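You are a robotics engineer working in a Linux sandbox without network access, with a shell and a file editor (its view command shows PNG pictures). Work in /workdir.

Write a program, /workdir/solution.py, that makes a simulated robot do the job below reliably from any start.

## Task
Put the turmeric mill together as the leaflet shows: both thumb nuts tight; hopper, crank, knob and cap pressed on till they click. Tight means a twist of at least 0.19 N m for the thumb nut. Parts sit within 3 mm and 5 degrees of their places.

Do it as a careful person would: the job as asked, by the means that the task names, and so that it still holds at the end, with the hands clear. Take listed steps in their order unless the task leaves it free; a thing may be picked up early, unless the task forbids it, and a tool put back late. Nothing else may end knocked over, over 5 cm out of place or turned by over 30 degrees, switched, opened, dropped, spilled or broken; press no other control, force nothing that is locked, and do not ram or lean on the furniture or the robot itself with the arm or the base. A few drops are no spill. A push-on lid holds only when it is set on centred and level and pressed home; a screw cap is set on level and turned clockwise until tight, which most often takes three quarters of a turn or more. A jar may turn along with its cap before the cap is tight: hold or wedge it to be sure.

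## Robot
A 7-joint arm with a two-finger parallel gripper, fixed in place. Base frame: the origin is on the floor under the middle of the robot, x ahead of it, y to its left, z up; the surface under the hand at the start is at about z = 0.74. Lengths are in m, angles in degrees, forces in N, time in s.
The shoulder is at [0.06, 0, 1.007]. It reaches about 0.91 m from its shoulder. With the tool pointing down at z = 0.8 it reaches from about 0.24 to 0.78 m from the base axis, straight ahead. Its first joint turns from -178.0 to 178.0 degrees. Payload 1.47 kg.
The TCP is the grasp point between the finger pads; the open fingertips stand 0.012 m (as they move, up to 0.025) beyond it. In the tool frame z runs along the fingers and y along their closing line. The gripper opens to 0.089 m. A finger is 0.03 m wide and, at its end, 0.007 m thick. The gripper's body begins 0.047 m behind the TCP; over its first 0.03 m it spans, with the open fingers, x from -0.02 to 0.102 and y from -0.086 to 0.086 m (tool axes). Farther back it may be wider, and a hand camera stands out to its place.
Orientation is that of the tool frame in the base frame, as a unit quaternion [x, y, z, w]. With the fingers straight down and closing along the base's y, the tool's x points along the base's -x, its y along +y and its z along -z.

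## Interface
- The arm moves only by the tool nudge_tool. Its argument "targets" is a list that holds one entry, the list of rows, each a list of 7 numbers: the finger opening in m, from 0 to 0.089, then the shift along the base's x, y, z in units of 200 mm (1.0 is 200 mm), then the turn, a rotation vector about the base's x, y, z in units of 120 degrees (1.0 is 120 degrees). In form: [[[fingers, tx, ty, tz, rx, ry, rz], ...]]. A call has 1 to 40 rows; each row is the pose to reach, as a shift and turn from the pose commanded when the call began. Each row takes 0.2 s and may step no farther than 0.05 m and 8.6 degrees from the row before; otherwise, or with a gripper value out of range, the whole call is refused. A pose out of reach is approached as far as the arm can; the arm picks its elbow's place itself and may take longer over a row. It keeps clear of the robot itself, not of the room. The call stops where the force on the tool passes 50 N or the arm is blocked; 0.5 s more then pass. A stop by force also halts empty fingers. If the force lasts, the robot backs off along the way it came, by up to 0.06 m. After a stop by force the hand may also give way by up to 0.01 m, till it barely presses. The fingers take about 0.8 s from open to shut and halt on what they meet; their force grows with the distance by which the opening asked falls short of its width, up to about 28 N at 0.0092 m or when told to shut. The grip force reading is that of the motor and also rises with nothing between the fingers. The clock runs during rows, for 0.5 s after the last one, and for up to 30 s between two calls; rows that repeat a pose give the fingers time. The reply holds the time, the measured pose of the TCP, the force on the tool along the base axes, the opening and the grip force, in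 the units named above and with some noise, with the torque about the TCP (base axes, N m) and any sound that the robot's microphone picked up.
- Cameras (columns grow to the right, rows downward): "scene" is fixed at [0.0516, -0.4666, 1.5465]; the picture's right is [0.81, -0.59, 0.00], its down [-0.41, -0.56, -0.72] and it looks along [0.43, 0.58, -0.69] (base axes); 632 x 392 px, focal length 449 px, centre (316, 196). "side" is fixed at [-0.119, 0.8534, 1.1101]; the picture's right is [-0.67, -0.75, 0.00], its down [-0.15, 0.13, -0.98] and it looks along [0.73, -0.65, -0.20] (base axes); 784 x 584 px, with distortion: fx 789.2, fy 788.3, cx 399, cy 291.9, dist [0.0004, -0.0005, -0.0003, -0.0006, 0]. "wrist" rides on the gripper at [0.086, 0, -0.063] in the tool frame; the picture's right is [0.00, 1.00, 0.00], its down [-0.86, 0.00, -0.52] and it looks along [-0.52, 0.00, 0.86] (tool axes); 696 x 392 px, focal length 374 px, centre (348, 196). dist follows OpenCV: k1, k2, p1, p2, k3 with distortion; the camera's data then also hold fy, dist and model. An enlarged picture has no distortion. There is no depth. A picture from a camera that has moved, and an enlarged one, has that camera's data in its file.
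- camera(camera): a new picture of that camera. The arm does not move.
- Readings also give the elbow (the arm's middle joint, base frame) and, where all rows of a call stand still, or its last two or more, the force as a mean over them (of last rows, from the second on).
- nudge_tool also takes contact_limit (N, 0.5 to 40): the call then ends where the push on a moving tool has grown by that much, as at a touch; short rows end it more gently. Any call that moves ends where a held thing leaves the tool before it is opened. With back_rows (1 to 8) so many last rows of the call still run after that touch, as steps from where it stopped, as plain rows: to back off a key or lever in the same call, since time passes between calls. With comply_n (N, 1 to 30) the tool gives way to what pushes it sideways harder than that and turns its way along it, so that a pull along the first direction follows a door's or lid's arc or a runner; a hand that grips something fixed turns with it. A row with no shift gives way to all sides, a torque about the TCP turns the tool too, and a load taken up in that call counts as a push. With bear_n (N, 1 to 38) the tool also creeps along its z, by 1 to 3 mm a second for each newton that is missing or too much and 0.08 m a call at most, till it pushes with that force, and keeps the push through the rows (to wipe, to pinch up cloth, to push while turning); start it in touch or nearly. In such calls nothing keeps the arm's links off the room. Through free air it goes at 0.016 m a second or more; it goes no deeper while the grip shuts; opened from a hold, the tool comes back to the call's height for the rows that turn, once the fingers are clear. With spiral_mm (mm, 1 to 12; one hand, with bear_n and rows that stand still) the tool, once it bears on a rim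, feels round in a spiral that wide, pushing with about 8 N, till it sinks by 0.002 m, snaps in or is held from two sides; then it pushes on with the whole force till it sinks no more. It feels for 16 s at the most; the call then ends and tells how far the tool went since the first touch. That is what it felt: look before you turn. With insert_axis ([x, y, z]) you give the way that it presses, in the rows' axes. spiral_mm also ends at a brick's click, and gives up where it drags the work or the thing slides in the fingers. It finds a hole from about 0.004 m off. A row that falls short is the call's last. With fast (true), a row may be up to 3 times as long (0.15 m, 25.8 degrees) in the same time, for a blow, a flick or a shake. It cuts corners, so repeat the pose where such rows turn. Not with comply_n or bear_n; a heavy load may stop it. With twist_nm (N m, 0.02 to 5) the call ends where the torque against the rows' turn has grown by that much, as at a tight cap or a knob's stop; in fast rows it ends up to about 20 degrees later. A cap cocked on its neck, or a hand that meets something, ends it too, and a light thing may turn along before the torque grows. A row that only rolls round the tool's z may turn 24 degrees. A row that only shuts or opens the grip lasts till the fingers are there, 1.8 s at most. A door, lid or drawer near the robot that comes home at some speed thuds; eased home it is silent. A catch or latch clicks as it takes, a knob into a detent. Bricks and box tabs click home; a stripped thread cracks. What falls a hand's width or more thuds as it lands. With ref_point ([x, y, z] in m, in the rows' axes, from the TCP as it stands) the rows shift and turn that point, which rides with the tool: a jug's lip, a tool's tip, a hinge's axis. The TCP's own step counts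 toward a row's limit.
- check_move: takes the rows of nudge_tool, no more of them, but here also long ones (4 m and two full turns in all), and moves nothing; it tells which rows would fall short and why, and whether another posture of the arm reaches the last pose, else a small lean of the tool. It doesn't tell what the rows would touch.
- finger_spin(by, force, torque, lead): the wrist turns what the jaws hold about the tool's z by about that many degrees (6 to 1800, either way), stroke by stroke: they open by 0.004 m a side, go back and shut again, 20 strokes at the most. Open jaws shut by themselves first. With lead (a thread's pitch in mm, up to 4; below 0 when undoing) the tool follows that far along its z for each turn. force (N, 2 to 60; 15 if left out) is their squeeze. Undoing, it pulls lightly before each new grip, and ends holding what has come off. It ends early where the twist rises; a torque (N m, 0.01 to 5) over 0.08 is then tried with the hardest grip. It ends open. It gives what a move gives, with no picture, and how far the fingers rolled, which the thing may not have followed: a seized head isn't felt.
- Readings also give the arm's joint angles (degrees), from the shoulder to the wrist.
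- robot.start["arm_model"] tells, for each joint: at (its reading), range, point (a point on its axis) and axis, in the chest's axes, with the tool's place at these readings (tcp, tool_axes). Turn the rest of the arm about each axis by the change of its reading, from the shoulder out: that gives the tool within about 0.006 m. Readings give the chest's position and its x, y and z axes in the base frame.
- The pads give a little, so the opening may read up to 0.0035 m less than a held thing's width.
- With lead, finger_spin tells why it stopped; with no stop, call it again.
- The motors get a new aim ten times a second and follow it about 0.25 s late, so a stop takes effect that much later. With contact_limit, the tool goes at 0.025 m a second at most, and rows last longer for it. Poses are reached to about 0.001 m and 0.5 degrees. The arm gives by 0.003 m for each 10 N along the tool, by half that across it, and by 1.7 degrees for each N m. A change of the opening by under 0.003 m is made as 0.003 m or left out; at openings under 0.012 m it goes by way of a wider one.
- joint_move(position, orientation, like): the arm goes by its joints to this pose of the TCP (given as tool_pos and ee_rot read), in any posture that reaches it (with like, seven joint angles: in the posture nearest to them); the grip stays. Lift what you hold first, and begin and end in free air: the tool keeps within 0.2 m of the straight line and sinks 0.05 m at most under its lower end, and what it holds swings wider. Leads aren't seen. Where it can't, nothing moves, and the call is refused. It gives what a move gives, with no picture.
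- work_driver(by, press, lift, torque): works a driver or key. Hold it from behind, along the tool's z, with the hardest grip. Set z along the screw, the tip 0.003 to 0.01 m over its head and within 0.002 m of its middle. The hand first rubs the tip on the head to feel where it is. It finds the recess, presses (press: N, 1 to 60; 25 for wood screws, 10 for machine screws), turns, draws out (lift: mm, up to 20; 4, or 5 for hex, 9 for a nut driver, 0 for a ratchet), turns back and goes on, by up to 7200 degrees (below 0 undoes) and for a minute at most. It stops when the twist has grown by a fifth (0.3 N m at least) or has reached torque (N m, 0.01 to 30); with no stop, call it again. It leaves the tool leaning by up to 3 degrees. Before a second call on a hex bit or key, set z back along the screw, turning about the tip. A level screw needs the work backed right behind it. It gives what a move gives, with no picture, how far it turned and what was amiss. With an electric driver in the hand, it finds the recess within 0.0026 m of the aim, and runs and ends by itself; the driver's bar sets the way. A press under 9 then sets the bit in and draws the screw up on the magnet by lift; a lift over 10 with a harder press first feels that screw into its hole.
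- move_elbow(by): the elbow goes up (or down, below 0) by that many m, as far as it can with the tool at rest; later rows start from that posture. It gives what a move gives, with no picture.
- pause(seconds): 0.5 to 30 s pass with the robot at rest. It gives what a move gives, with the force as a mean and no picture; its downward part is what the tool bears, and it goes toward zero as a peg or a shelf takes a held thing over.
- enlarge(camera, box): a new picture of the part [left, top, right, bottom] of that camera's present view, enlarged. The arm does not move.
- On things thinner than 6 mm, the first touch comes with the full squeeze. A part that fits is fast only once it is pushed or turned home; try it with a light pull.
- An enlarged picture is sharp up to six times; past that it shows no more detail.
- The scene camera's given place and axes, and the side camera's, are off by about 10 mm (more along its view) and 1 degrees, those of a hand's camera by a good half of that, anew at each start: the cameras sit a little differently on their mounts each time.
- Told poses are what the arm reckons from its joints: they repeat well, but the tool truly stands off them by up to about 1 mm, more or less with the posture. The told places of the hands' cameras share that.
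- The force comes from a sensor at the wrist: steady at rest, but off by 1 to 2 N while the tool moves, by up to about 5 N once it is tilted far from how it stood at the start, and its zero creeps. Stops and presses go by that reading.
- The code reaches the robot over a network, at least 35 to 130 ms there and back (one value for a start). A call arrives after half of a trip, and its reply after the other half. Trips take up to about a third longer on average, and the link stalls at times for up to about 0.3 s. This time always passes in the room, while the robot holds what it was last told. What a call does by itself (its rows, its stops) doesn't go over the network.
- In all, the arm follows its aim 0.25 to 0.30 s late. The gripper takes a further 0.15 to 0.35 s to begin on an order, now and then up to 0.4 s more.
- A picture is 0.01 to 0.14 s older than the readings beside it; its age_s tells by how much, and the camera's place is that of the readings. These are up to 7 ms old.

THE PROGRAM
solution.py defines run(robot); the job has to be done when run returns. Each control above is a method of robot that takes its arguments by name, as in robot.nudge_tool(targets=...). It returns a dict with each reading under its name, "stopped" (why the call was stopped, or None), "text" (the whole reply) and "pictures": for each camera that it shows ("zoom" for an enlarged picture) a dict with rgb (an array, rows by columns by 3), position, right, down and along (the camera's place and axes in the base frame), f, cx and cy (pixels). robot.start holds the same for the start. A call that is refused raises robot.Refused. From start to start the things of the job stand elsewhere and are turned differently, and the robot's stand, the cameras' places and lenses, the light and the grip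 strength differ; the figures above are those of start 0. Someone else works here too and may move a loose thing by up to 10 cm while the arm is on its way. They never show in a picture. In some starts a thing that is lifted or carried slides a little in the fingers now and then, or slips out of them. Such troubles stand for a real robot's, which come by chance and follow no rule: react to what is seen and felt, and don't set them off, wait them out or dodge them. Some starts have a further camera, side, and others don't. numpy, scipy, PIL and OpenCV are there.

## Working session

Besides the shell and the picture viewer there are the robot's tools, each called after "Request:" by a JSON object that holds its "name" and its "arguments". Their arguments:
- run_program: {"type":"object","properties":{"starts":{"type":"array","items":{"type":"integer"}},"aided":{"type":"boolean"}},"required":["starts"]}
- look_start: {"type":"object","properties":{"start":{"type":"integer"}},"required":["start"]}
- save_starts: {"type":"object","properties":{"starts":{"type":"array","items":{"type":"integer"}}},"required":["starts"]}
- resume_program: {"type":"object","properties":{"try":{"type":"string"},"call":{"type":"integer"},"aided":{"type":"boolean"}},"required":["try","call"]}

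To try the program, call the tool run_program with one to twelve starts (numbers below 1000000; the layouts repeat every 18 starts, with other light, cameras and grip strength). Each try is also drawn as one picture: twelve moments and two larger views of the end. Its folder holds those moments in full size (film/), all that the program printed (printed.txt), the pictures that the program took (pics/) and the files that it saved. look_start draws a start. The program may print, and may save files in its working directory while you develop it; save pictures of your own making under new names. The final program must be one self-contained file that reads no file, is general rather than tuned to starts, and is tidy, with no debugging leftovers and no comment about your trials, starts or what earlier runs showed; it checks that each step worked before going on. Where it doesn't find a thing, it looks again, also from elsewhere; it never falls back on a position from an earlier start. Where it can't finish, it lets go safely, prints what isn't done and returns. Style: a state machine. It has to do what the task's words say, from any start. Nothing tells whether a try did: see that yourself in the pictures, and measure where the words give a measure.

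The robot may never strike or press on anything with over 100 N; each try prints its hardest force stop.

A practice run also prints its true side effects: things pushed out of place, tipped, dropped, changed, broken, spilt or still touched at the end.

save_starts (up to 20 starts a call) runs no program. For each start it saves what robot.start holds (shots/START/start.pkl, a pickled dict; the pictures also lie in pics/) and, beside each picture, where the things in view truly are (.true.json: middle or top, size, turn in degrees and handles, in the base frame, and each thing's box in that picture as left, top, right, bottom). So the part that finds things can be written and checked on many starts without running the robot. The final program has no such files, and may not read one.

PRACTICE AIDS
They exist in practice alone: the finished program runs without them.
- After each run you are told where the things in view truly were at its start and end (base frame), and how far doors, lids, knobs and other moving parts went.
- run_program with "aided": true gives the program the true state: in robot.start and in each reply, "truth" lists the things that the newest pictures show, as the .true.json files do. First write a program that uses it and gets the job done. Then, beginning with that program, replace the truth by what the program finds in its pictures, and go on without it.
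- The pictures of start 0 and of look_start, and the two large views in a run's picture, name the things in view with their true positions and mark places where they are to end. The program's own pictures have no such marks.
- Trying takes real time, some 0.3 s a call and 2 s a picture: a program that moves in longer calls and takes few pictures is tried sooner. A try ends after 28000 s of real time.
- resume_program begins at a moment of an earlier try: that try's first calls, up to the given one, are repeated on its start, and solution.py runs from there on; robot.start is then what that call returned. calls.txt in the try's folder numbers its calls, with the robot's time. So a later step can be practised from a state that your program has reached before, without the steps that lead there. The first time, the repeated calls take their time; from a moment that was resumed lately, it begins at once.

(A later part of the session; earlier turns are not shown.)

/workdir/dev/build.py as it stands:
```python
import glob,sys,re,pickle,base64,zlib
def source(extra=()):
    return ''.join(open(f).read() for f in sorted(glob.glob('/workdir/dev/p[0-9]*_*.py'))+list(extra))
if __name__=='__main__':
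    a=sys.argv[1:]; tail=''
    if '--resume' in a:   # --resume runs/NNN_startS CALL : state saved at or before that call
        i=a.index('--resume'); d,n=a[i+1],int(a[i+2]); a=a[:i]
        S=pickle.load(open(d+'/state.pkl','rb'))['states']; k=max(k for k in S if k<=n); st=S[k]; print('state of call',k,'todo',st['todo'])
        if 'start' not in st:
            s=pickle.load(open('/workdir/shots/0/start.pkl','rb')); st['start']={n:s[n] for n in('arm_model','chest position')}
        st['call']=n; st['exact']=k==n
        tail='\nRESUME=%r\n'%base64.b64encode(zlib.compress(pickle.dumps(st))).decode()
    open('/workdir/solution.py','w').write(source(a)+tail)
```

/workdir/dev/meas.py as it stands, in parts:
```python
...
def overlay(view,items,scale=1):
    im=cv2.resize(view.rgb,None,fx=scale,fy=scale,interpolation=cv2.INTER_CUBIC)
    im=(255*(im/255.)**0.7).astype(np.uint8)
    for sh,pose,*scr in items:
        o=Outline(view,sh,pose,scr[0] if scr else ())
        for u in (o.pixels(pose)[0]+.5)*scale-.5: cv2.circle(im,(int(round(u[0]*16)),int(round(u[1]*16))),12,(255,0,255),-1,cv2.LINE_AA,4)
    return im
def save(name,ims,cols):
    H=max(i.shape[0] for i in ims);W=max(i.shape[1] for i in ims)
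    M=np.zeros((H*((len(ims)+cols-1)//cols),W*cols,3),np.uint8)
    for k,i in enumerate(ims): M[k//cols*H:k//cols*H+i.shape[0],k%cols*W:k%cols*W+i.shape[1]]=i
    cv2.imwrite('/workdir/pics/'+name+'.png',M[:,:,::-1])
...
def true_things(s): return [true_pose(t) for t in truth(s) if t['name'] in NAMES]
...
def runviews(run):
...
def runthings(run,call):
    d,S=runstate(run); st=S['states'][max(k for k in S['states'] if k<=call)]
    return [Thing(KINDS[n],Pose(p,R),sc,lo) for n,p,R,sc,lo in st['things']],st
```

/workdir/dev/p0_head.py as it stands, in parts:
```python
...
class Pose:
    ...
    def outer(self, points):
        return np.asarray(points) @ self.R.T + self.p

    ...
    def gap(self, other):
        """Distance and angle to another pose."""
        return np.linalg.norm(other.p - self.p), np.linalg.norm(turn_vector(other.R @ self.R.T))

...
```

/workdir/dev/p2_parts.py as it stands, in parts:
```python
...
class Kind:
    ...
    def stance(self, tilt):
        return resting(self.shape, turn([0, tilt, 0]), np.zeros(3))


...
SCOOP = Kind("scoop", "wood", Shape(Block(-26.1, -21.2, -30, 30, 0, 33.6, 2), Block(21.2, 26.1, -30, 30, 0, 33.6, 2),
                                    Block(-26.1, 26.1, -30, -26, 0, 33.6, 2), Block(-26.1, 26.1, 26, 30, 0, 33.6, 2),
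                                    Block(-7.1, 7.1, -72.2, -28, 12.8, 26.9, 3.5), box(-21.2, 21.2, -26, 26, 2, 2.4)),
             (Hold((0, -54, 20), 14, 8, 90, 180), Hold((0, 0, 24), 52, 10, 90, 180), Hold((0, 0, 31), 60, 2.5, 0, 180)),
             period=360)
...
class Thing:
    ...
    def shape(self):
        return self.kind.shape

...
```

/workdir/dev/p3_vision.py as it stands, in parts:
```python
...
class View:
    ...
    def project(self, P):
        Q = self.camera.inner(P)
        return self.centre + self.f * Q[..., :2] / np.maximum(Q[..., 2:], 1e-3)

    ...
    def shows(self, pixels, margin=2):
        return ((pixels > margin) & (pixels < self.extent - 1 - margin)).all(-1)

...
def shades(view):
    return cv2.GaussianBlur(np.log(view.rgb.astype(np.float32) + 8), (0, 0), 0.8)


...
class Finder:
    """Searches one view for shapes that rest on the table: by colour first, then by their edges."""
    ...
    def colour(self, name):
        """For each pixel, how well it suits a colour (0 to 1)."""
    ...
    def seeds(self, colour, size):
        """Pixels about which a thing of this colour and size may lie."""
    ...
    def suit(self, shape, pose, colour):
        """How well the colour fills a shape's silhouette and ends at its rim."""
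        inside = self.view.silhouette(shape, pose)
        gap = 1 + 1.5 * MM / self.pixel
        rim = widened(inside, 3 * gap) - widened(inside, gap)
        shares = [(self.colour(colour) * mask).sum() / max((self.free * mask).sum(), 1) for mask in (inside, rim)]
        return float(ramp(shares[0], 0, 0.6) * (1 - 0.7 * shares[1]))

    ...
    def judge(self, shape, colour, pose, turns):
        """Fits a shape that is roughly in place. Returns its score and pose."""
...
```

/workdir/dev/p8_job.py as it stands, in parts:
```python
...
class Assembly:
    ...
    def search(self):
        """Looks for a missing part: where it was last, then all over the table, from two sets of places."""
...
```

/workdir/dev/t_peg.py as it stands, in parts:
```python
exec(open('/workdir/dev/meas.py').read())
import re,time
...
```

```bash
cd /workdir; cat dev/p1_shapes.py; cat dev/p4_arm.py
```

```text
# ---------------------------------------------------------------- shapes (given in mm)

class Turned:
    """A round piece: (z, radius) pairs from the bottom up. A cut takes material away.

    Above its foot, the rims of a smooth piece show only where they are its outline.
    """

    def __init__(self, profile, at=(0, 0), cut=False, smooth=False):
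        self.z, self.r = np.array(profile, float).T * MM
        self.at, self.cut, self.smooth = np.array([*at, 0.0]) * MM, cut, smooth
        self.low = self.at + [-self.r.max(), -self.r.max(), self.z[0]]
        self.high = self.at + [self.r.max(), self.r.max(), self.z[-1]]

    def depth(self, P):
        z = P[..., 2]
        side = np.interp(z, self.z, self.r) - np.hypot(P[..., 0] - self.at[0], P[..., 1] - self.at[1])
        return np.minimum(side, np.minimum(z - self.z[0], self.z[-1] - z))

    def ring(self, z, r, step):
        a = np.linspace(0, 2 * np.pi, max(10, int(2 * np.pi * r / step)), endpoint=False)
        out = np.c_[np.cos(a), np.sin(a), 0 * a]
        return self.at + z * UP + r * out, np.cross(UP, out)

    def hull(self, step):
        between = np.arange(self.z[0] + 2 * step, self.z[-1] - step, 2 * step)
        rings = [*zip(self.z, self.r), *zip(between, np.interp(between, self.z, self.r))]
        return np.vstack([self.ring(z, r, step)[0] for z, r in rings])

    def edges(self, eye, step):
        e = eye - self.at
        faces = np.c_[np.diff(self.z, append=self.z[-1]), -np.diff(self.r, append=0)]
        for k, (z, r) in enumerate(zip(self.z, self.r)):
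            P, T = self.ring(z, r, step)
            sight = np.c_[np.cross(T, UP) @ e - r, np.full(len(P), e[2] - z)]
            shown = (sight @ faces[k - 1]) * (sight @ faces[k]) < 0 if self.smooth and k else slice(None)
            yield P[shown], T[shown]
        if self.cut:
            return
        for z0, r0, z1, r1 in zip(self.z, self.r, self.z[1:], self.r[1:]):
            if z1 - z0 < 1.2 * MM:
                continue
            cosine = (r0 + (r1 - r0) / (z1 - z0) * (e[2] - z0)) / (math.hypot(e[0], e[1]) + 1e-9)
            if abs(cosine) < 1:
                for side in (-1, 1):
                    out = level(heading(e) + side * math.degrees(math.acos(cosine)))
                    yield line_points(self.at + z0 * UP + r0 * out, self.at + z1 * UP + r1 * out, step)


class Prism:
    """A convex outline, its corners anticlockwise, drawn up from z0 to z1."""

    def __init__(self, corners, z0, z1, cut=False):
        self.corners = np.c_[np.array(corners, float) * MM, np.zeros(len(corners))]
        self.z0, self.z1, self.cut = z0 * MM, z1 * MM, cut
        self.normals = unit(np.cross(np.roll(self.corners, -1, 0) - self.corners, UP))
        self.offsets = (self.normals * self.corners).sum(1)
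        self.low, self.high = self.corners.min(0) + self.z0 * UP, self.corners.max(0) + self.z1 * UP

    def depth(self, P):
        depth = np.minimum(P[..., 2] - self.z0, self.z1 - P[..., 2])
        for normal, offset in zip(self.normals, self.offsets):
            depth = np.minimum(depth, offset - P[..., 0] * normal[0] - P[..., 1] * normal[1])
        return depth

    def hull(self, step):
        return np.vstack([points for points, _ in self.edges(None, step)])

    def edges(self, eye, step):
        for a, b in zip(self.corners, np.roll(self.corners, -1, 0)):
            yield line_points(a + self.z0 * UP, b + self.z0 * UP, step)
            yield line_points(a + self.z1 * UP, b + self.z1 * UP, step)
            yield line_points(a + self.z0 * UP, a + self.z1 * UP, step)


class Block:
    """A box with rounded edges, which show only where they are its outline."""

    cut = False

    def __init__(self, x0, x1, y0, y1, z0, z1, radius):
        self.hull = box(x0, x1, y0, y1, z0, z1).hull
        self.low, self.high, self.radius = np.array([x0, y0, z0]) * MM, np.array([x1, y1, z1]) * MM, radius * MM
        self.middle, self.core = (self.low + self.high) / 2, (self.high - self.low) / 2 - self.radius

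    def depth(self, P):
        beyond = np.abs(P - self.middle) - self.core
        return self.radius - np.linalg.norm(np.maximum(beyond, 0), axis=-1) - np.minimum(beyond.max(-1), 0)

    def edges(self, eye, step):
        for along, sides in itertools.product(np.eye(3), itertools.product((-1, 1), repeat=2)):
            corner = sides[0] * np.roll(along, 1) + sides[1] * np.roll(along, 2)
            middle = self.middle + corner * self.core
            out = unit(np.cross(along, eye - middle))
            out *= np.sign(out @ corner)
            if (out * corner >= 0).all():
                middle = middle + self.radius * out
                yield line_points(middle - along * self.core, middle + along * self.core, step)


def line_points(a, b, step):
    count = max(1, round(np.linalg.norm(b - a) / step))
    share = (np.arange(count)[:, None] + 0.5) / count
    return a + share * (b - a), np.tile(unit(b - a), (count, 1))


def box(x0, x1, y0, y1, z0, z1, cut=False):
    return Prism([(x0, y0), (x1, y0), (x1, y1), (x0, y1)], z0, z1, cut)


def hexagon(flats, z0, z1, cut=False):
    return Prism([flats / math.sqrt(3) * level(30 + 60 * k)[:2] for k in range(6)], z0, z1, cut)


def bore(radius, z0, z1, at=(0, 0)):
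    return Turned([(z0, radius), (z1, radius)], at, cut=True)


class Shape:
    """A solid made of pieces."""

    def __init__(self, *pieces):
        self.pieces = pieces
        self.low = np.min([piece.low for piece in pieces], 0)
        self.high = np.max([piece.high for piece in pieces], 0)
        self.middle = (self.low + self.high) / 2
        self.size = float((self.high - self.low).max())
        self.lumps = [piece.hull(4 * MM) for piece in pieces if not piece.cut]
        self.hull = np.vstack(self.lumps)

    def contains(self, P, margin):
        """Which points lie deeper in the material than margin (or near it, if that is negative)."""
        P = np.asarray(P)
        found = np.zeros(P.shape[:-1], bool)
        near = ((P > self.low + min(margin, 0)) & (P < self.high - min(margin, 0))).all(-1)
        Q = P[near]
        inside = np.zeros(len(Q), bool)
        for piece in self.pieces:
            if not piece.cut:
                inside |= piece.depth(Q) > margin
        for piece in self.pieces:
            if piece.cut:
                inside &= piece.depth(Q) < -margin
        found[near] = inside
        return found

    def hides(self, P, eye):
        """Which points the solid hides from the eye."""
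        rays = unit(eye - P)
        with np.errstate(divide="ignore", invalid="ignore"):
            ends = np.stack([(self.low - P) / rays, (self.high - P) / rays])
        first = np.maximum(np.nanmax(ends.min(0), 1), 0.3 * MM)
        last = np.nanmin(ends.max(0), 1)
        through = np.flatnonzero(last > first)
        share = np.linspace(0, 1, 48) ** 1.6
        along = first[through, None] + (last - first)[through, None] * share
        hidden = np.zeros(len(P), bool)
        hidden[through] = self.contains(P[through, None] + along[..., None] * rays[through, None], 0.1 * MM).any(1)
        return hidden

    def edges(self, eye, step):
        """Points on the edges that the eye sees, and the edges' directions."""
        parts = [edge for piece in self.pieces for edge in piece.edges(eye, step)]
        P, T = np.vstack([p for p, _ in parts]), np.vstack([t for _, t in parts])
        seen = ~self.hides(P, eye)
        return P[seen], T[seen]

    @lru_cache(maxsize=None)
    def sketch(self, bearing, slant):
        """A few of the edge points that are seen from this direction."""
        way = math.sin(math.radians(slant)) * level(bearing) + math.cos(math.radians(slant)) * UP
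        P, T = self.edges(self.middle + 0.35 * way, self.size / 16)
        chosen = np.linspace(0, len(P) - 1, min(len(P), 90)).astype(int)
        return P[chosen], T[chosen]


# ---------------------------------------------------------------- the arm

FINGERS_DOWN = np.diag([-1.0, 1.0, -1.0])


def tool_attitude(yaw, lean=0.0):
    """Fingers down with the camera toward yaw + 180; a positive lean lifts the camera's side."""
    return turn([0, 0, yaw]) @ turn([0, lean, 0]) @ FINGERS_DOWN


def tip_length(opening):
    """How far the fingertips stand beyond the TCP."""
    return math.sqrt(0.055 ** 2 - (opening / 2 - 0.009) ** 2) - 0.030


def tilt_and_yaw(R):
    """Splits a tool attitude into a turn about the vertical and a tilt that follows it."""
    hinge = np.cross(-UP, R[:, 2])
    tilt = unit(hinge) * angle_between(-UP, R[:, 2])
    return tilt, heading((turn(-tilt) @ R @ FINGERS_DOWN)[:, 0])


class Kinematics:
    """Tells which poses the arm reaches, and where its links then are."""

    def __init__(self, start):
        model = start["arm_model"]
        chest = np.array(start["chest position"])
        self.at = np.radians(model["at"])
        self.low, self.high = np.radians(model["range"]).T
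        self.points = np.array(model["point"]) + chest
        self.axes = unit(np.array(model["axis"]))
        self.tool = Pose(model["tcp"] + chest, Rotation.from_matrix(np.array(model["tool_axes"]).T).as_matrix())
        self.shoulder = self.points[1]

    def forward(self, q):
        """The tool's pose, and a point and the axis of each joint."""
        turns = Rotation.from_rotvec(self.axes * (q - self.at)[:, None]).as_matrix()
        R, t = np.eye(3), np.zeros(3)
        points, axes = np.empty((7, 3)), np.empty((7, 3))
        for k in range(7):
            points[k], axes[k] = R @ self.points[k] + t, R @ self.axes[k]
            R = R @ turns[k]
            t = points[k] - R @ self.points[k]
        return Pose(t, R) @ self.tool, points, axes

    def solve(self, goal):
        """Joint angles in degrees with the elbow up, or None where the pose is out of reach."""
        wrist = goal.p - 0.247 * goal.axis - self.shoulder
        if not 0.2 < np.linalg.norm(wrist) < 0.73:
            return None
        azimuth = heading(wrist)
        q = np.radians([azimuth, 10, 0, 90, 0, 75, wrap(azimuth - 180 - tilt_and_yaw(goal.R)[1])])
        moving = [0, 1, 3, 4, 5, 6]
        for _ in range(25):
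            pose, points, axes = self.forward(q)
            miss = np.r_[goal.p - pose.p, 0.2 * np.radians(turn_vector(goal.R @ pose.R.T))]
            if np.linalg.norm(miss) < 0.3 * MM:
                q[6] = wrap(q[6], 2 * np.pi)
                inside = ((q > self.low + 0.03) & (q < self.high - 0.03)).all()
                return np.degrees(q) if inside and q[3] < math.radians(170) else None
            J = np.vstack([np.cross(axes, pose.p - points).T, 0.2 * axes.T])[:, moving]
            step = np.linalg.solve(J.T @ J + 1e-5 * np.eye(6), J.T @ miss)
            q[moving] += step * min(1.0, 0.5 / np.abs(step).max())
        return None

    def links(self, joints):
        """Points along the forearm and the wrist."""
        pose, points, axes = self.forward(np.radians(joints))
        bend = points[4] + axes[4] * np.dot(points[3] - points[4], axes[4])
        chain = [points[3], bend, points[4], points[6] - 0.097 * pose.axis, points[6]]
        return np.vstack([line_points(a, b, 0.025)[0] for a, b in zip(chain, chain[1:])])


class Arm:
    """Moves and pictures. Rows count from the pose last commanded, which is kept as aim."""

    def __init__(self, robot):
        self.robot = robot
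        self.reading = robot.start
        self.opening = WIDE_OPEN
        self.kinematics = Kinematics(robot.start)
        self.mount = Pose()
        self.offsets = []
        self.sounds = ""
        self.lens = self.view(robot.start["pictures"]["wrist"])
        self.aim = self.pose

    @property
    def read_pose(self):
        return Pose(self.reading["tool_pos"], Rotation.from_quat(self.reading["ee_rot"]).as_matrix())

    @property
    def pose(self):
        """The tool's pose, without the steady offset between its reading and the camera's."""
        offset = np.median(self.offsets, 0)
        return self.read_pose.shifted(offset[:3]).turned(offset[3:])

    @property
    def joints(self):
        return np.array(self.reading["joint angles"])

    @property
    def width(self):
        return self.reading["grip_width"]

    @property
    def force(self):
        return np.array(self.reading["wrist_force"])

    @property
    def hand_camera(self):
        """The camera's pose in the tool's frame."""
        return TOLD_CAMERA @ self.mount

    def call(self, control, aim=None, **arguments):
        """Runs a control that should end at aim. Returns why it stopped, if it did."""
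        self.reading = getattr(self.robot, control)(**arguments)
        self.sounds += self.reading.get("heard") or ""
        stopped = self.reading["stopped"]
        give = (4 + 0.9 * np.linalg.norm(self.force)) * MM
        self.aim = self.pose if aim is None or stopped or self.pose.gap(aim)[0] > give else aim
        return stopped

    def send(self, poses, **options):
        """Runs through the poses, one a row."""
        for first in range(0, len(poses), 40):
            batch, origin = poses[first:first + 40], self.aim
            rows = [[self.opening, *(pose.p - origin.p) / 0.2, *turn_vector(pose.R @ origin.R.T) / 120] for pose in batch]
            aim = None if "bear_n" in options else batch[-1]
            if self.call("nudge_tool", aim, targets=[np.array(rows).tolist()], **options) or self.aim is not aim:
                break
        return self.reading["stopped"]

    def line(self, goal, step=0.03, rest=1, **options):
        """Goes straight to a pose."""
        return self.send(straight(self.aim, goal, step) + [goal] * rest, **options)

    def shift(self, by, **options):
        return self.line(self.aim.shifted(by), **options)

    def stand(self, rows=2, **options):
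        return self.send([self.aim] * rows, **options)

    def set_opening(self, opening):
        self.opening = float(np.clip(opening, 0.0, WIDE_OPEN))
        self.stand(2)

    def swing(self, goal, joints):
        """Goes to a pose by the joints, in free air. Where that is refused, rows follow the same way."""
        offset = np.median(self.offsets, 0)
        told = goal.shifted(-offset[:3]).turned(-offset[3:])
        try:
            return self.call("joint_move", goal, position=told.p.tolist(), like=joints.tolist(),
                             orientation=Rotation.from_matrix(told.R).as_quat().tolist())
        except self.robot.Refused:
            marks = [self.kinematics.forward(q)[0] for q in np.radians(np.linspace(self.joints, joints, 12)[1:-1])]
            return self.send([pose for a, b in zip([self.aim, *marks], [*marks, goal]) for pose in straight(a, b, 0.03)])

    def view(self, picture):
        view, read = View(picture, self.mount, self.width), self.read_pose
        self.offsets.append(np.r_[view.tool.p - read.p, turn_vector(view.tool.R @ read.R.T)])
        return view

    def look(self, point=None, span=None):
        """A picture from the hand; with a point, enlarged so that it is span high there."""
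        if point is not None:
            Q = (self.pose @ self.hand_camera).inner(point)
            half = max(self.lens.f * span / Q[2] / 2, self.lens.extent[1] / 12) * self.lens.extent / self.lens.extent[1]
            if half[1] < 0.45 * self.lens.extent[1]:
                middle = np.clip(self.lens.centre + self.lens.f * Q[:2] / Q[2], half, self.lens.extent - half)
                frame = [int(round(edge)) for edge in (*(middle - half), *(middle + half))]
                return self.view(self.robot.enlarge(camera="wrist", box=frame)["pictures"]["zoom"])
        return self.view(self.robot.camera(camera="wrist")["pictures"]["wrist"])

    def facing(self, point, distance, R, row=0.0):
        """The tool pose from which the camera sees a point; row is its angle below the picture's middle."""
        sight = distance * np.array([0, math.sin(math.radians(row)), math.cos(math.radians(row))])
        return Pose(point - R @ self.hand_camera.outer(sight), R)


def straight(start, goal, step):
    distance, angle = start.gap(goal)
    count = max(1, math.ceil(distance / step), math.ceil(angle / 8))
    return [start.towards(goal, k / count) for k in range(1, count + 1)]
```

```bash
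cd /workdir; cat > dev/t_sc.py <<'E'
exec(open('/workdir/dev/meas.py').read())
V=runviews('025_start7'); print(V.calls[:20])
things,st=runthings('025_start7',37)
print(st.keys())
views=[V[c] for c in V.calls[:7]]+[V[V.calls[V.calls.index([c for c in V.calls if c>57][0])]]]
shade=np.median(np.vstack([shades(v)[60:260:4,150:550:4].reshape(-1,3) for v in views[:6]]),0)
scr=[(t.shape,t.pose) for t in things if not t.loose]
tp=[p for n,p in true_things(7) if n=='scoop'][0]
print(tp.p,tp.yaw)
ims=[]
for v in views:
    F=Finder(v,shade,.7402,scr)
    if not v.shows(v.project(tp.p)): continue
    sc,pose=F.judge(SCOOP.shape,'wood',tp,True)
    print('judge true',round(sc,2),'suit',round(F.suit(SCOOP.shape,pose,'wood'),2), pose.gap(tp))
    for tilt in (0,180):
      for sc,p in F.search(SCOOP.shape,'wood',SCOOP.stance(tilt),range(0,360,10),on_bench):
        if sc>.15: print('   ',tilt,round(sc,2),p.outer(SCOOP.shape.middle).round(3),round(p.yaw))
    print('   seeds',[s for s in F.seeds('wood',SCOOP.shape.size)],v.project(tp.outer(SCOOP.shape.middle)).round())
    ims+= [overlay(v,[(SCOOP.shape,pose)]),np.uint8(np.dstack([F.colour('wood')*255]*3))]
save('t',ims,2)
E
python3 dev/t_sc.py
```

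```text
[4, 7, 10, 13, 16, 19, 22, 25, 28, 31, 34, 37, 41, 42, 48, 49, 57, 62, 66, 67]
dict_keys(['things', 'z', 'shade', 'clutter', 'fallen', 'todo', 'mount', 'offset', 'aim', 'opening', 'start'])
[0.42687384 0.00154763 0.7405    ] 115.0
judge true 0.59 suit 1.0 (np.float64(0.0020147238917406526), np.float64(0.021137923095434195))
    0 0.44 [0.565 0.401 0.757] -161
    0 0.59 [0.446 0.008 0.757] 115
    0 0.31 [ 0.438 -0.023  0.757] -21
    180 0.38 [0.555 0.376 0.757] 109
    180 0.41 [0.448 0.007 0.757] -73
    180 0.21 [ 0.436 -0.028  0.757] 163
   seeds [array([66.,  0.]), array([0., 0.]), array([362., 133.]), array([621., 350.]), array([673., 391.]), array([220.,  60.])] [612. 342.]
judge true 0.1 suit 1.0 (np.float64(0.0024043771806604637), np.float64(0.39533993254863364))
   seeds [array([236., 308.]), array([229., 193.]), array([119., 298.])] [146. 317.]
judge true 0.59 suit 1.0 (np.float64(0.0008922067602552936), np.float64(0.5349170214899458))
    0 0.35 [0.549 0.363 0.757] -71
    0 0.58 [0.444 0.01  0.757] 114
    0 0.29 [ 0.431 -0.031  0.757] 19
    180 0.37 [0.57  0.388 0.757] 9
    180 0.69 [0.444 0.009 0.757] -64
    180 0.21 [ 0.436 -0.03   0.757] -159
   seeds [array([ 58., 129.]), array([397., 262.]), array([475., 267.]), array([571., 134.])] [389. 246.]
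judge true 0.72 suit 1.0 (np.float64(0.00151478222515428), np.float64(0.13279261802676906))
    0 0.72 [0.445 0.009 0.757] 115
    180 0.62 [0.445 0.01  0.757] -64
   seeds [array([159., 207.]), array([295., 315.])] [175. 198.]
judge true 0.63 suit 1.0 (np.float64(0.0016388000869040577), np.float64(0.5148251275923464))
    0 0.47 [0.443 0.009 0.757] 120
    0 0.26 [ 0.428 -0.031  0.757] 12
    180 0.47 [0.443 0.009 0.757] -60
    180 0.29 [ 0.432 -0.031  0.757] -169
   seeds [array([319., 171.]), array([421., 173.]), array([540.,   0.])] [309. 151.]
```

View /workdir/pics/t.png

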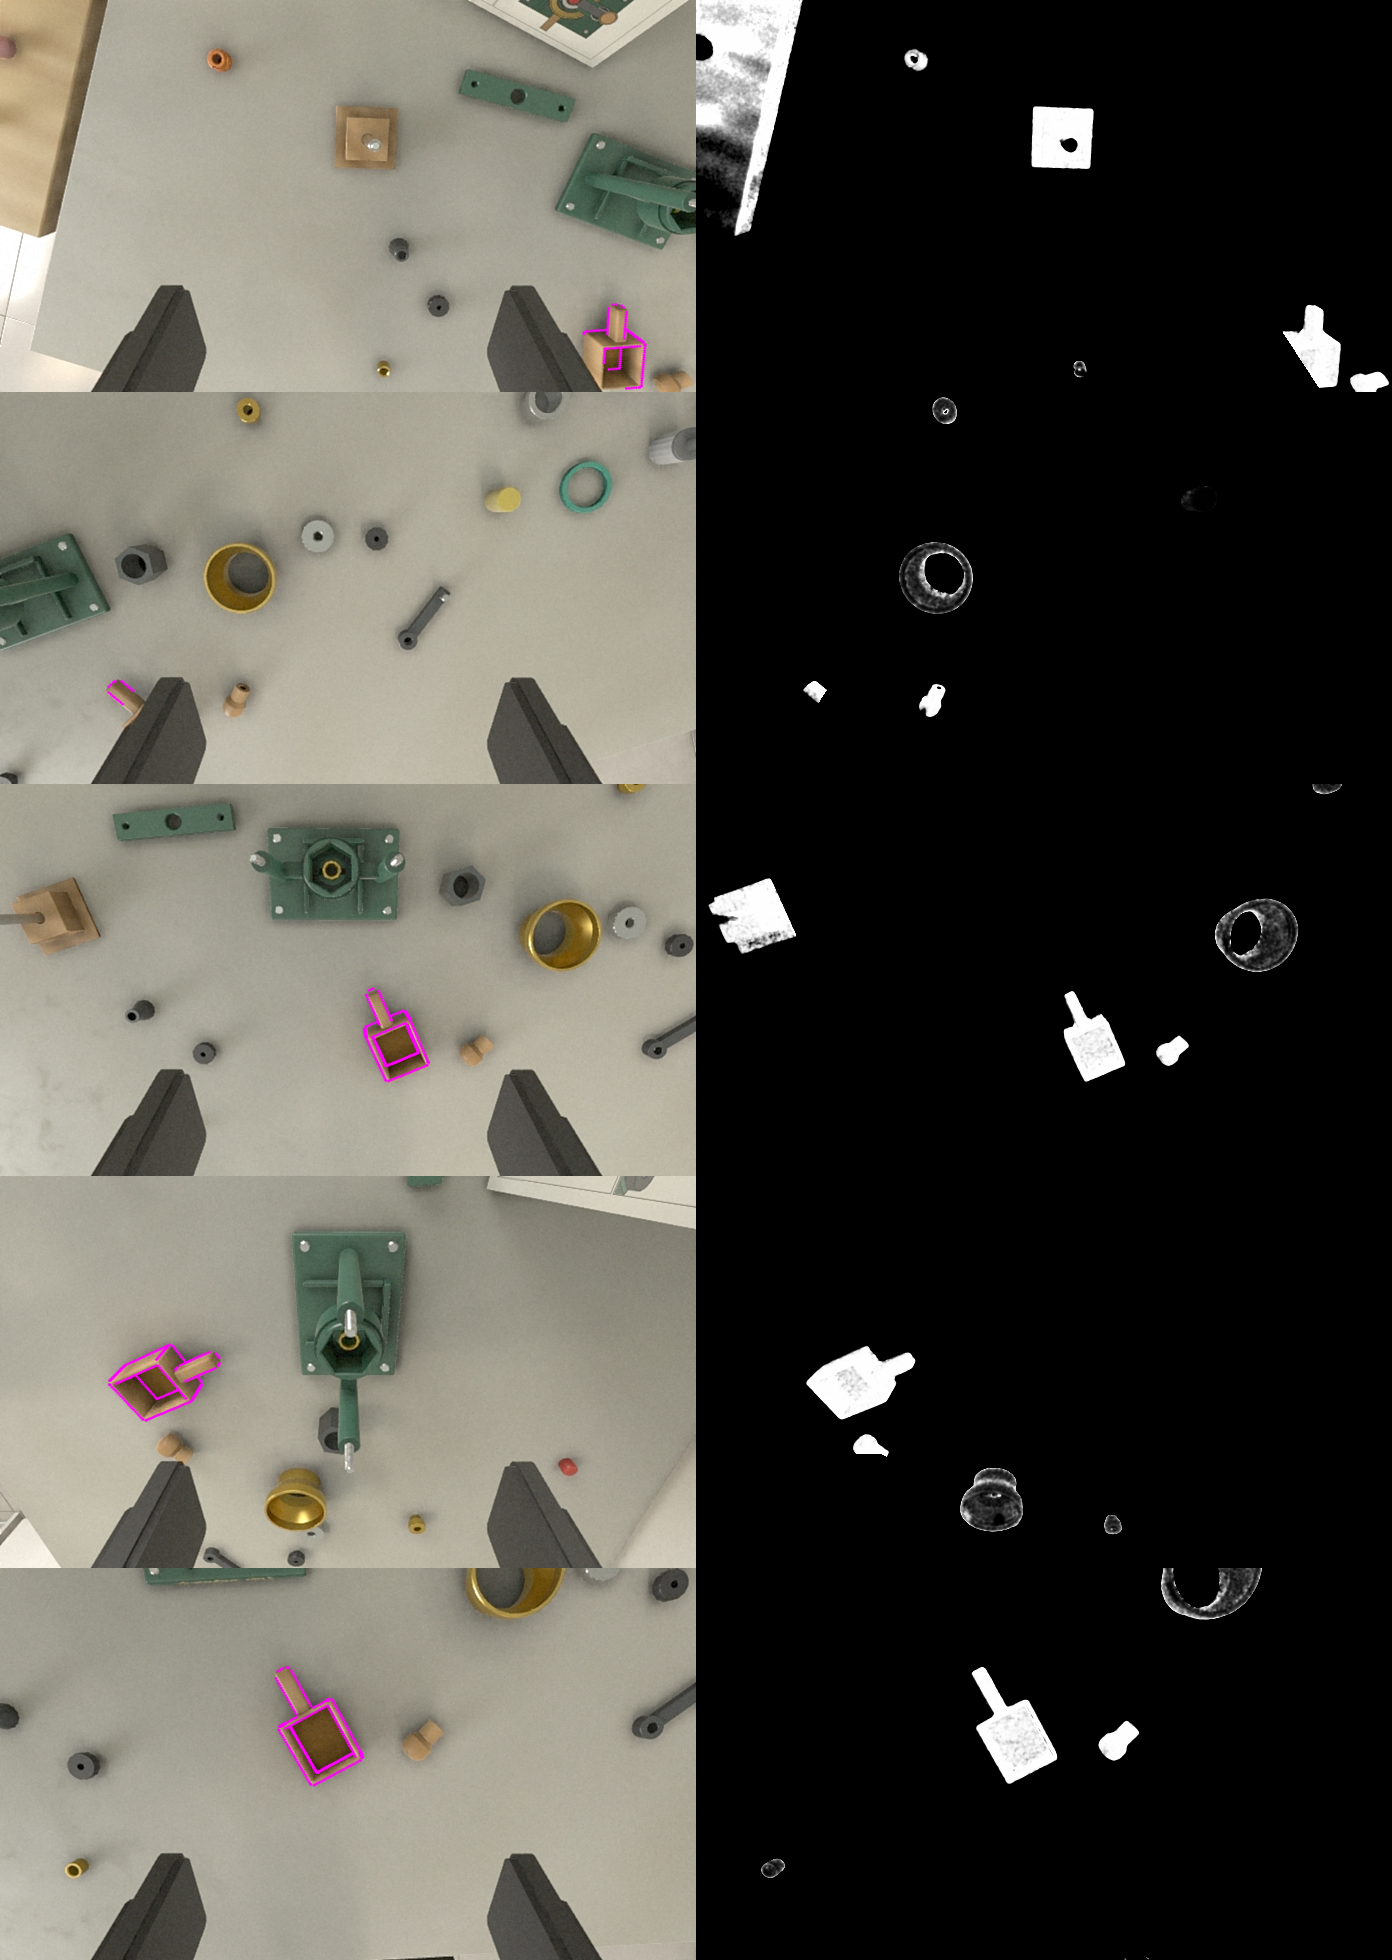

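```bash
cd /workdir; cat dev/ed.py; cat dev/x_dev.py; cat dev/par.sh; python3 -c "import scipy,cv2,numpy;print(scipy.__version__,cv2.__version__,numpy.__version__)"; sed -n 1,30p dev/p0_head.py
```

```text
def sub(f,a,b,n=1):
    f='/workdir/dev/'+f; s=open(f).read(); assert s.count(a)>=1,(f,a); open(f,'w').write(s.replace(a,b) if n==0 else s.replace(a,b,n))
def cut(f,a,b,new):
    f='/workdir/dev/'+f; s=open(f).read(); i=s.index(a); j=s.index(b,i) if b else len(s); open(f,'w').write(s[:i]+new+s[j:])
P0,P1,P2,P3,P4,P5,P6,P7,P8,X='p0_head.py p1_shapes.py p2_parts.py p3_vision.py p4_arm.py p5_plan.py p6_bench.py p7_hand.py p8_job.py x_dev.py'.split()

import pickle,time,traceback
np.set_printoptions(suppress=True,linewidth=200)
def log(*a):
    s=' '.join(str(np.round(x,2)) if isinstance(x,(np.ndarray,float,np.floating)) else str(x) for x in a); open('log.txt','a').write(s+'\n')
def dump(v): return dict(rgb=v.rgb,position=v.told.p,right=v.told.R[:,0],down=v.told.R[:,1],along=v.told.R[:,2],f=v.f,cx=v.centre[0]+.5,cy=v.centre[1]+.5)
NS=[0]; A=[None]; LAST={}; NCALL=[0]
def snap(name,view,items=()):
    im=(255*(view.rgb/255.)**0.75).astype(np.uint8)
    for sh,pose,*scr in items:
        o=Outline(view,sh,pose,scr[0] if scr else ())
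        for u in o.pixels(pose)[0]: cv2.circle(im,(int(round(u[0]*16)),int(round(u[1]*16))),10,(255,0,255),-1,cv2.LINE_AA,4)
    NS[0]+=1; cv2.imwrite(f's{NS[0]:03d}_{name.replace(" ","_")}.jpg',im[:,:,::-1]); return f's{NS[0]:03d}'
def wrapm(cls,name,after=None,before=None):
    f=getattr(cls,name)
    def g(self,*a,**k):
        c=before(self,*a,**k) if before else None
        r=f(self,*a,**k)
        if after: after(self,r,c,*a,**k)
        return r
    g.__name__=name; setattr(cls,name,g)
def where():
    a=A[0]; p=(a.hand.pose.p if a.hand.part else a.arm.pose.outer([0,0,tip_length(a.arm.width)]))
    return ((a.bench.mill.pose.inner(p) if a.bench.mill else p)/MM).round(1)
def _look(s,v,c,*a,**k):
    LAST['view']=v; NCALL[0]+=1
    LAST.setdefault('views',[]).append((NCALL[0],v.told.p,v.told.R,v.f,v.centre,v.opening))
wrapm(Arm,'look',_look)
def _call(s,r,c,control,aim=None,**k):
    NCALL[0]+=1; x=s.reading; opts={n:v for n,v in k.items() if n in('contact_limit','bear_n','spiral_mm')}
    extra={n:v for n,v in x.items() if n in('heard','fingers rolled')}
    if r or extra or opts or (np.linalg.norm(s.force)>4 and not LAST.get("quiet")): log('   #%d'%NCALL[0],control[:6],*opts.values(),'t',x['time_s'],where(),'F',s.force,'w',round(s.width*1000,1),(r or '')[:60],extra or '')
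wrapm(Arm,'call',_call)
for n in 'survey choose search pick set_down lower_in slide_in tighten release check press tick_off inspect recover give_up take_again put_back'.split():
    def _b(s,n=n):
        if n=='recover' or n=='give_up':
            log('!!',n,s.trouble,'#%d'%NCALL[0],s.arm.reading['time_s'],where()); print('!',int(s.arm.reading['time_s']),s.job.kind.name if s.todo else '',s.trouble[:70])
        elif n not in('choose','tick_off','release','check'): log(' ' if n!='pick' else '==',n,s.move.part.kind.name if s.move else '','#%d'%NCALL[0],'t',s.arm.reading['time_s'],*((s.move.part.pose.p.round(3).tolist(),'tilt',round(s.move.part.tilt),'lean',s.move.grip.lean,'cost',s.move.grip.cost,'seat' if s.move.to_seat else s.move.goal.p) if n=='pick' else ()))
        if n in('choose',): savestate(s)
    wrapm(Assembly,n,before=_b)
KINDS={k.name:k for k in [MILL,LEAFLET,HOLDER]+[j.kind for j in JOBS]}
def savestate(s):
    b=s.bench; a=s.arm
    LAST.setdefault('states',{})[NCALL[0]]=dict(things=[(t.kind.name,t.pose.p,t.pose.R,t.score,t.loose) for t in b.things],z=b.table_z,shade=b.table_shade,clutter=b.clutter,fallen=[k.name for k in b.fallen],todo=len(s.todo),mount=(a.mount.p,a.mount.R),offset=np.median(a.offsets,0),aim=(a.aim.p,a.aim.R),opening=a.opening,start={n:s.robot.start[n] for n in('arm_model','chest position')})
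def _cal(s,r,c): log('mount',s.arm.mount.p/MM,turn_vector(s.arm.mount.R),'mill',s.mill.pose.p/MM,s.mill.pose.yaw,s.mill.score)
wrapm(Bench,'calibrate',_cal)
def _stock(s,r,c,views,**k):
    new=[t for t in s.things if t not in c]; gone=[t for t in c if t not in s.things]
    f=lambda T:' '.join(f'{t.kind.name[:9]}({t.middle[0]:.2f},{t.middle[1]:.2f}{",T%d"%round(t.tilt) if t.tilt>20 else ""}){t.score:.2f}' for t in T)
    if new or gone: log('  stock +',f(new),'-',f(gone),snap('stock',views[-1],[(t.shape,t.pose) for t in s.things if t.loose]) if views else '')
wrapm(Bench,'take_stock',_stock,lambda s,v,**k:list(s.things))
wrapm(Bench,'find_clutter',lambda s,r,c,v:log('clutter',len(s.clutter),'near',int((s.clutter[:,1]>-.4).sum()),'leaflet',[(t.pose.p.round(3),round(t.score,2)) for t in s.things if t.kind is LEAFLET]))
wrapm(Bench,'examine',lambda s,r,c,t:log('  found',(t.pose.p-c.p)/MM,turn_vector(t.pose.R@c.R.T).round(1),r,snap(t.kind.name+'_hover',LAST['view'],[(t.shape,t.pose,s.screens([LAST['view']],t))])),lambda s,t:t.pose)
wrapm(Hand,'regard',lambda s,r,c,**k:log('  inhand',(s.grasp.outer(s.grip.point)-c.outer(s.grip.point))/MM,turn_vector(s.grasp.R@c.R.T).round(1),r,where(),snap(s.part.kind.name+'_hand',LAST['view'],[(s.part.shape,LAST['view'].tool@s.grasp,s.bench.screens([LAST['view']]))])),lambda s,**k:s.grasp)
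wrapm(Bench,'locate',lambda s,r,c,t,V,rises:log('  measure',t.kind.name,len(V),s.mill.pose.R.T@(r[0].p-t.pose.p)/MM,turn_vector(r[0].R@t.pose.R.T).round(1),r[1],snap(t.kind.name+'_seat',V[-1],[(t.shape,r[0],s.screens(V,t))])))
wrapm(Bench,'find_knob',lambda s,r,c:log('  knob at',r and s.mill.pose.inner(r.p)/MM,r and snap('knob_last',LAST['view'],[(KNOB.shape,r)])))
def _pass(s,r,c,rows,*a):
    LAST['tried']=LAST.get('tried',0)+1
    if r: log('  route',LAST.pop('tried'),len(rows),'z',round((rows[len(rows)//3].p[2]-TABLE_Z)*1000),'cpu',time.process_time()-LAST['t0'])
wrapm(Planner,'passable',_pass); wrapm(Planner,'convey',before=lambda s,*a:LAST.update(t0=time.process_time(),tried=0))
wrapm(Planner,'travel',before=lambda s,g,b,p,load=None:load and log('  HIGH carry',LAST.get('tried')))
_fit=fit
def fit(views,shape,pose,*a,**k):
    r=_fit(views,shape,pose,*a,**k)
    if LAST.get('sight') is not None and shape is not A[0].hand.part.shape: LAST['sight'].append((views[0],shape,r,a[2]))
    return r
def _sight(s,way,c):
    L=LAST.pop('sight'); L=L[:1]+sorted(L[1:],key=lambda x:np.linalg.norm((x[2][0].p-way(185).p)[:2]))[:1]; log('  sight',s.bench.mill.pose.inner(way(s.job.entry).p)/MM,[round(r[1],2) for _,_,r,_ in L],snap(s.job.kind.name+'_sight',L[-1][0],[(L[-1][1],L[-1][2][0],L[-1][3])]))
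wrapm(Assembly,'sight',_sight,lambda s:LAST.update(sight=[]))
RESUME=None
def resumed(robot):
    import base64,zlib
    st=pickle.loads(zlib.decompress(base64.b64decode(RESUME)))
    class R:
        start={**st['start'],**robot.start,**{k:v for k,v in robot.camera(camera='wrist').items() if k=='pictures' or k not in robot.start}}
        def __getattr__(s,n): return getattr(robot,n)
    s=Assembly(R()); b=s.bench; a=s.arm; NCALL[0]=st['call']+1
    b.things=[Thing(KINDS[n],Pose(p,R_),sc,lo) for n,p,R_,sc,lo in st['things']]; b.mill=b.fitted(MILL); b.surveyed=True; b.table_z=st['z']; b.table_shade=st['shade']; b.clutter=st['clutter']
    b.fallen={KINDS[n] for n in st['fallen']}; s.todo=JOBS[len(JOBS)-st['todo']:]; b.wanted=Counter([HOLDER]+[j.kind for j in s.todo])
    a.mount.p,a.mount.R=st['mount']; a.offsets=[st['offset']]*5; a.aim=Pose(*st['aim']) if st['exact'] else a.pose; a.opening=st['opening'] if st['exact'] else a.width
    s.survey=s.choose; return s
def run(robot):
    A[0]=s=Assembly(robot) if not RESUME else resumed(robot); t=time.process_time()
    try: s.run()
    except Exception: log(traceback.format_exc()); print(traceback.format_exc()[-300:])
    log('END t',s.arm.reading['time_s'],'cpu',time.process_time()-t,'todo',len(s.todo))
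    pickle.dump(dict(states=LAST.get('states'),views=LAST.get('views')),open('state.pkl','wb'))
#!/bin/bash
# par.sh script args... : splits args over 2 processes
s=$1; shift; a=(); b=(); i=0; for x in "$@"; do if ((i++%2)); then b+=($x); else a+=($x); fi; done
export OMP_NUM_THREADS=1 OPENBLAS_NUM_THREADS=1
python3 $s ${a[@]} > /tmp/p1.txt 2>&1 & python3 $s ${b[@]} > /tmp/p2.txt 2>&1; wait; cat /tmp/p1.txt /tmp/p2.txt
1.16.1 4.12.0 2.3.5
"""Puts the turmeric mill together as its leaflet shows.

The hand camera does the seeing: drawn shapes are fitted to the edges in its pictures.
A state machine takes the parts in the leaflet's order: find, pick, fit, check.
"""
import copy
import itertools
import math
from collections import Counter
from dataclasses import dataclass
from functools import cached_property, lru_cache

import cv2
import numpy as np
from scipy.optimize import least_squares
from scipy.spatial import cKDTree
from scipy.spatial.distance import cdist
from scipy.spatial.transform import Rotation

MM = 0.001
TABLE_Z = 0.74
UP = np.array([0.0, 0.0, 1.0])


# ---------------------------------------------------------------- geometry

def unit(v):
    return v / (np.linalg.norm(v, axis=-1, keepdims=True) + 1e-12)
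```

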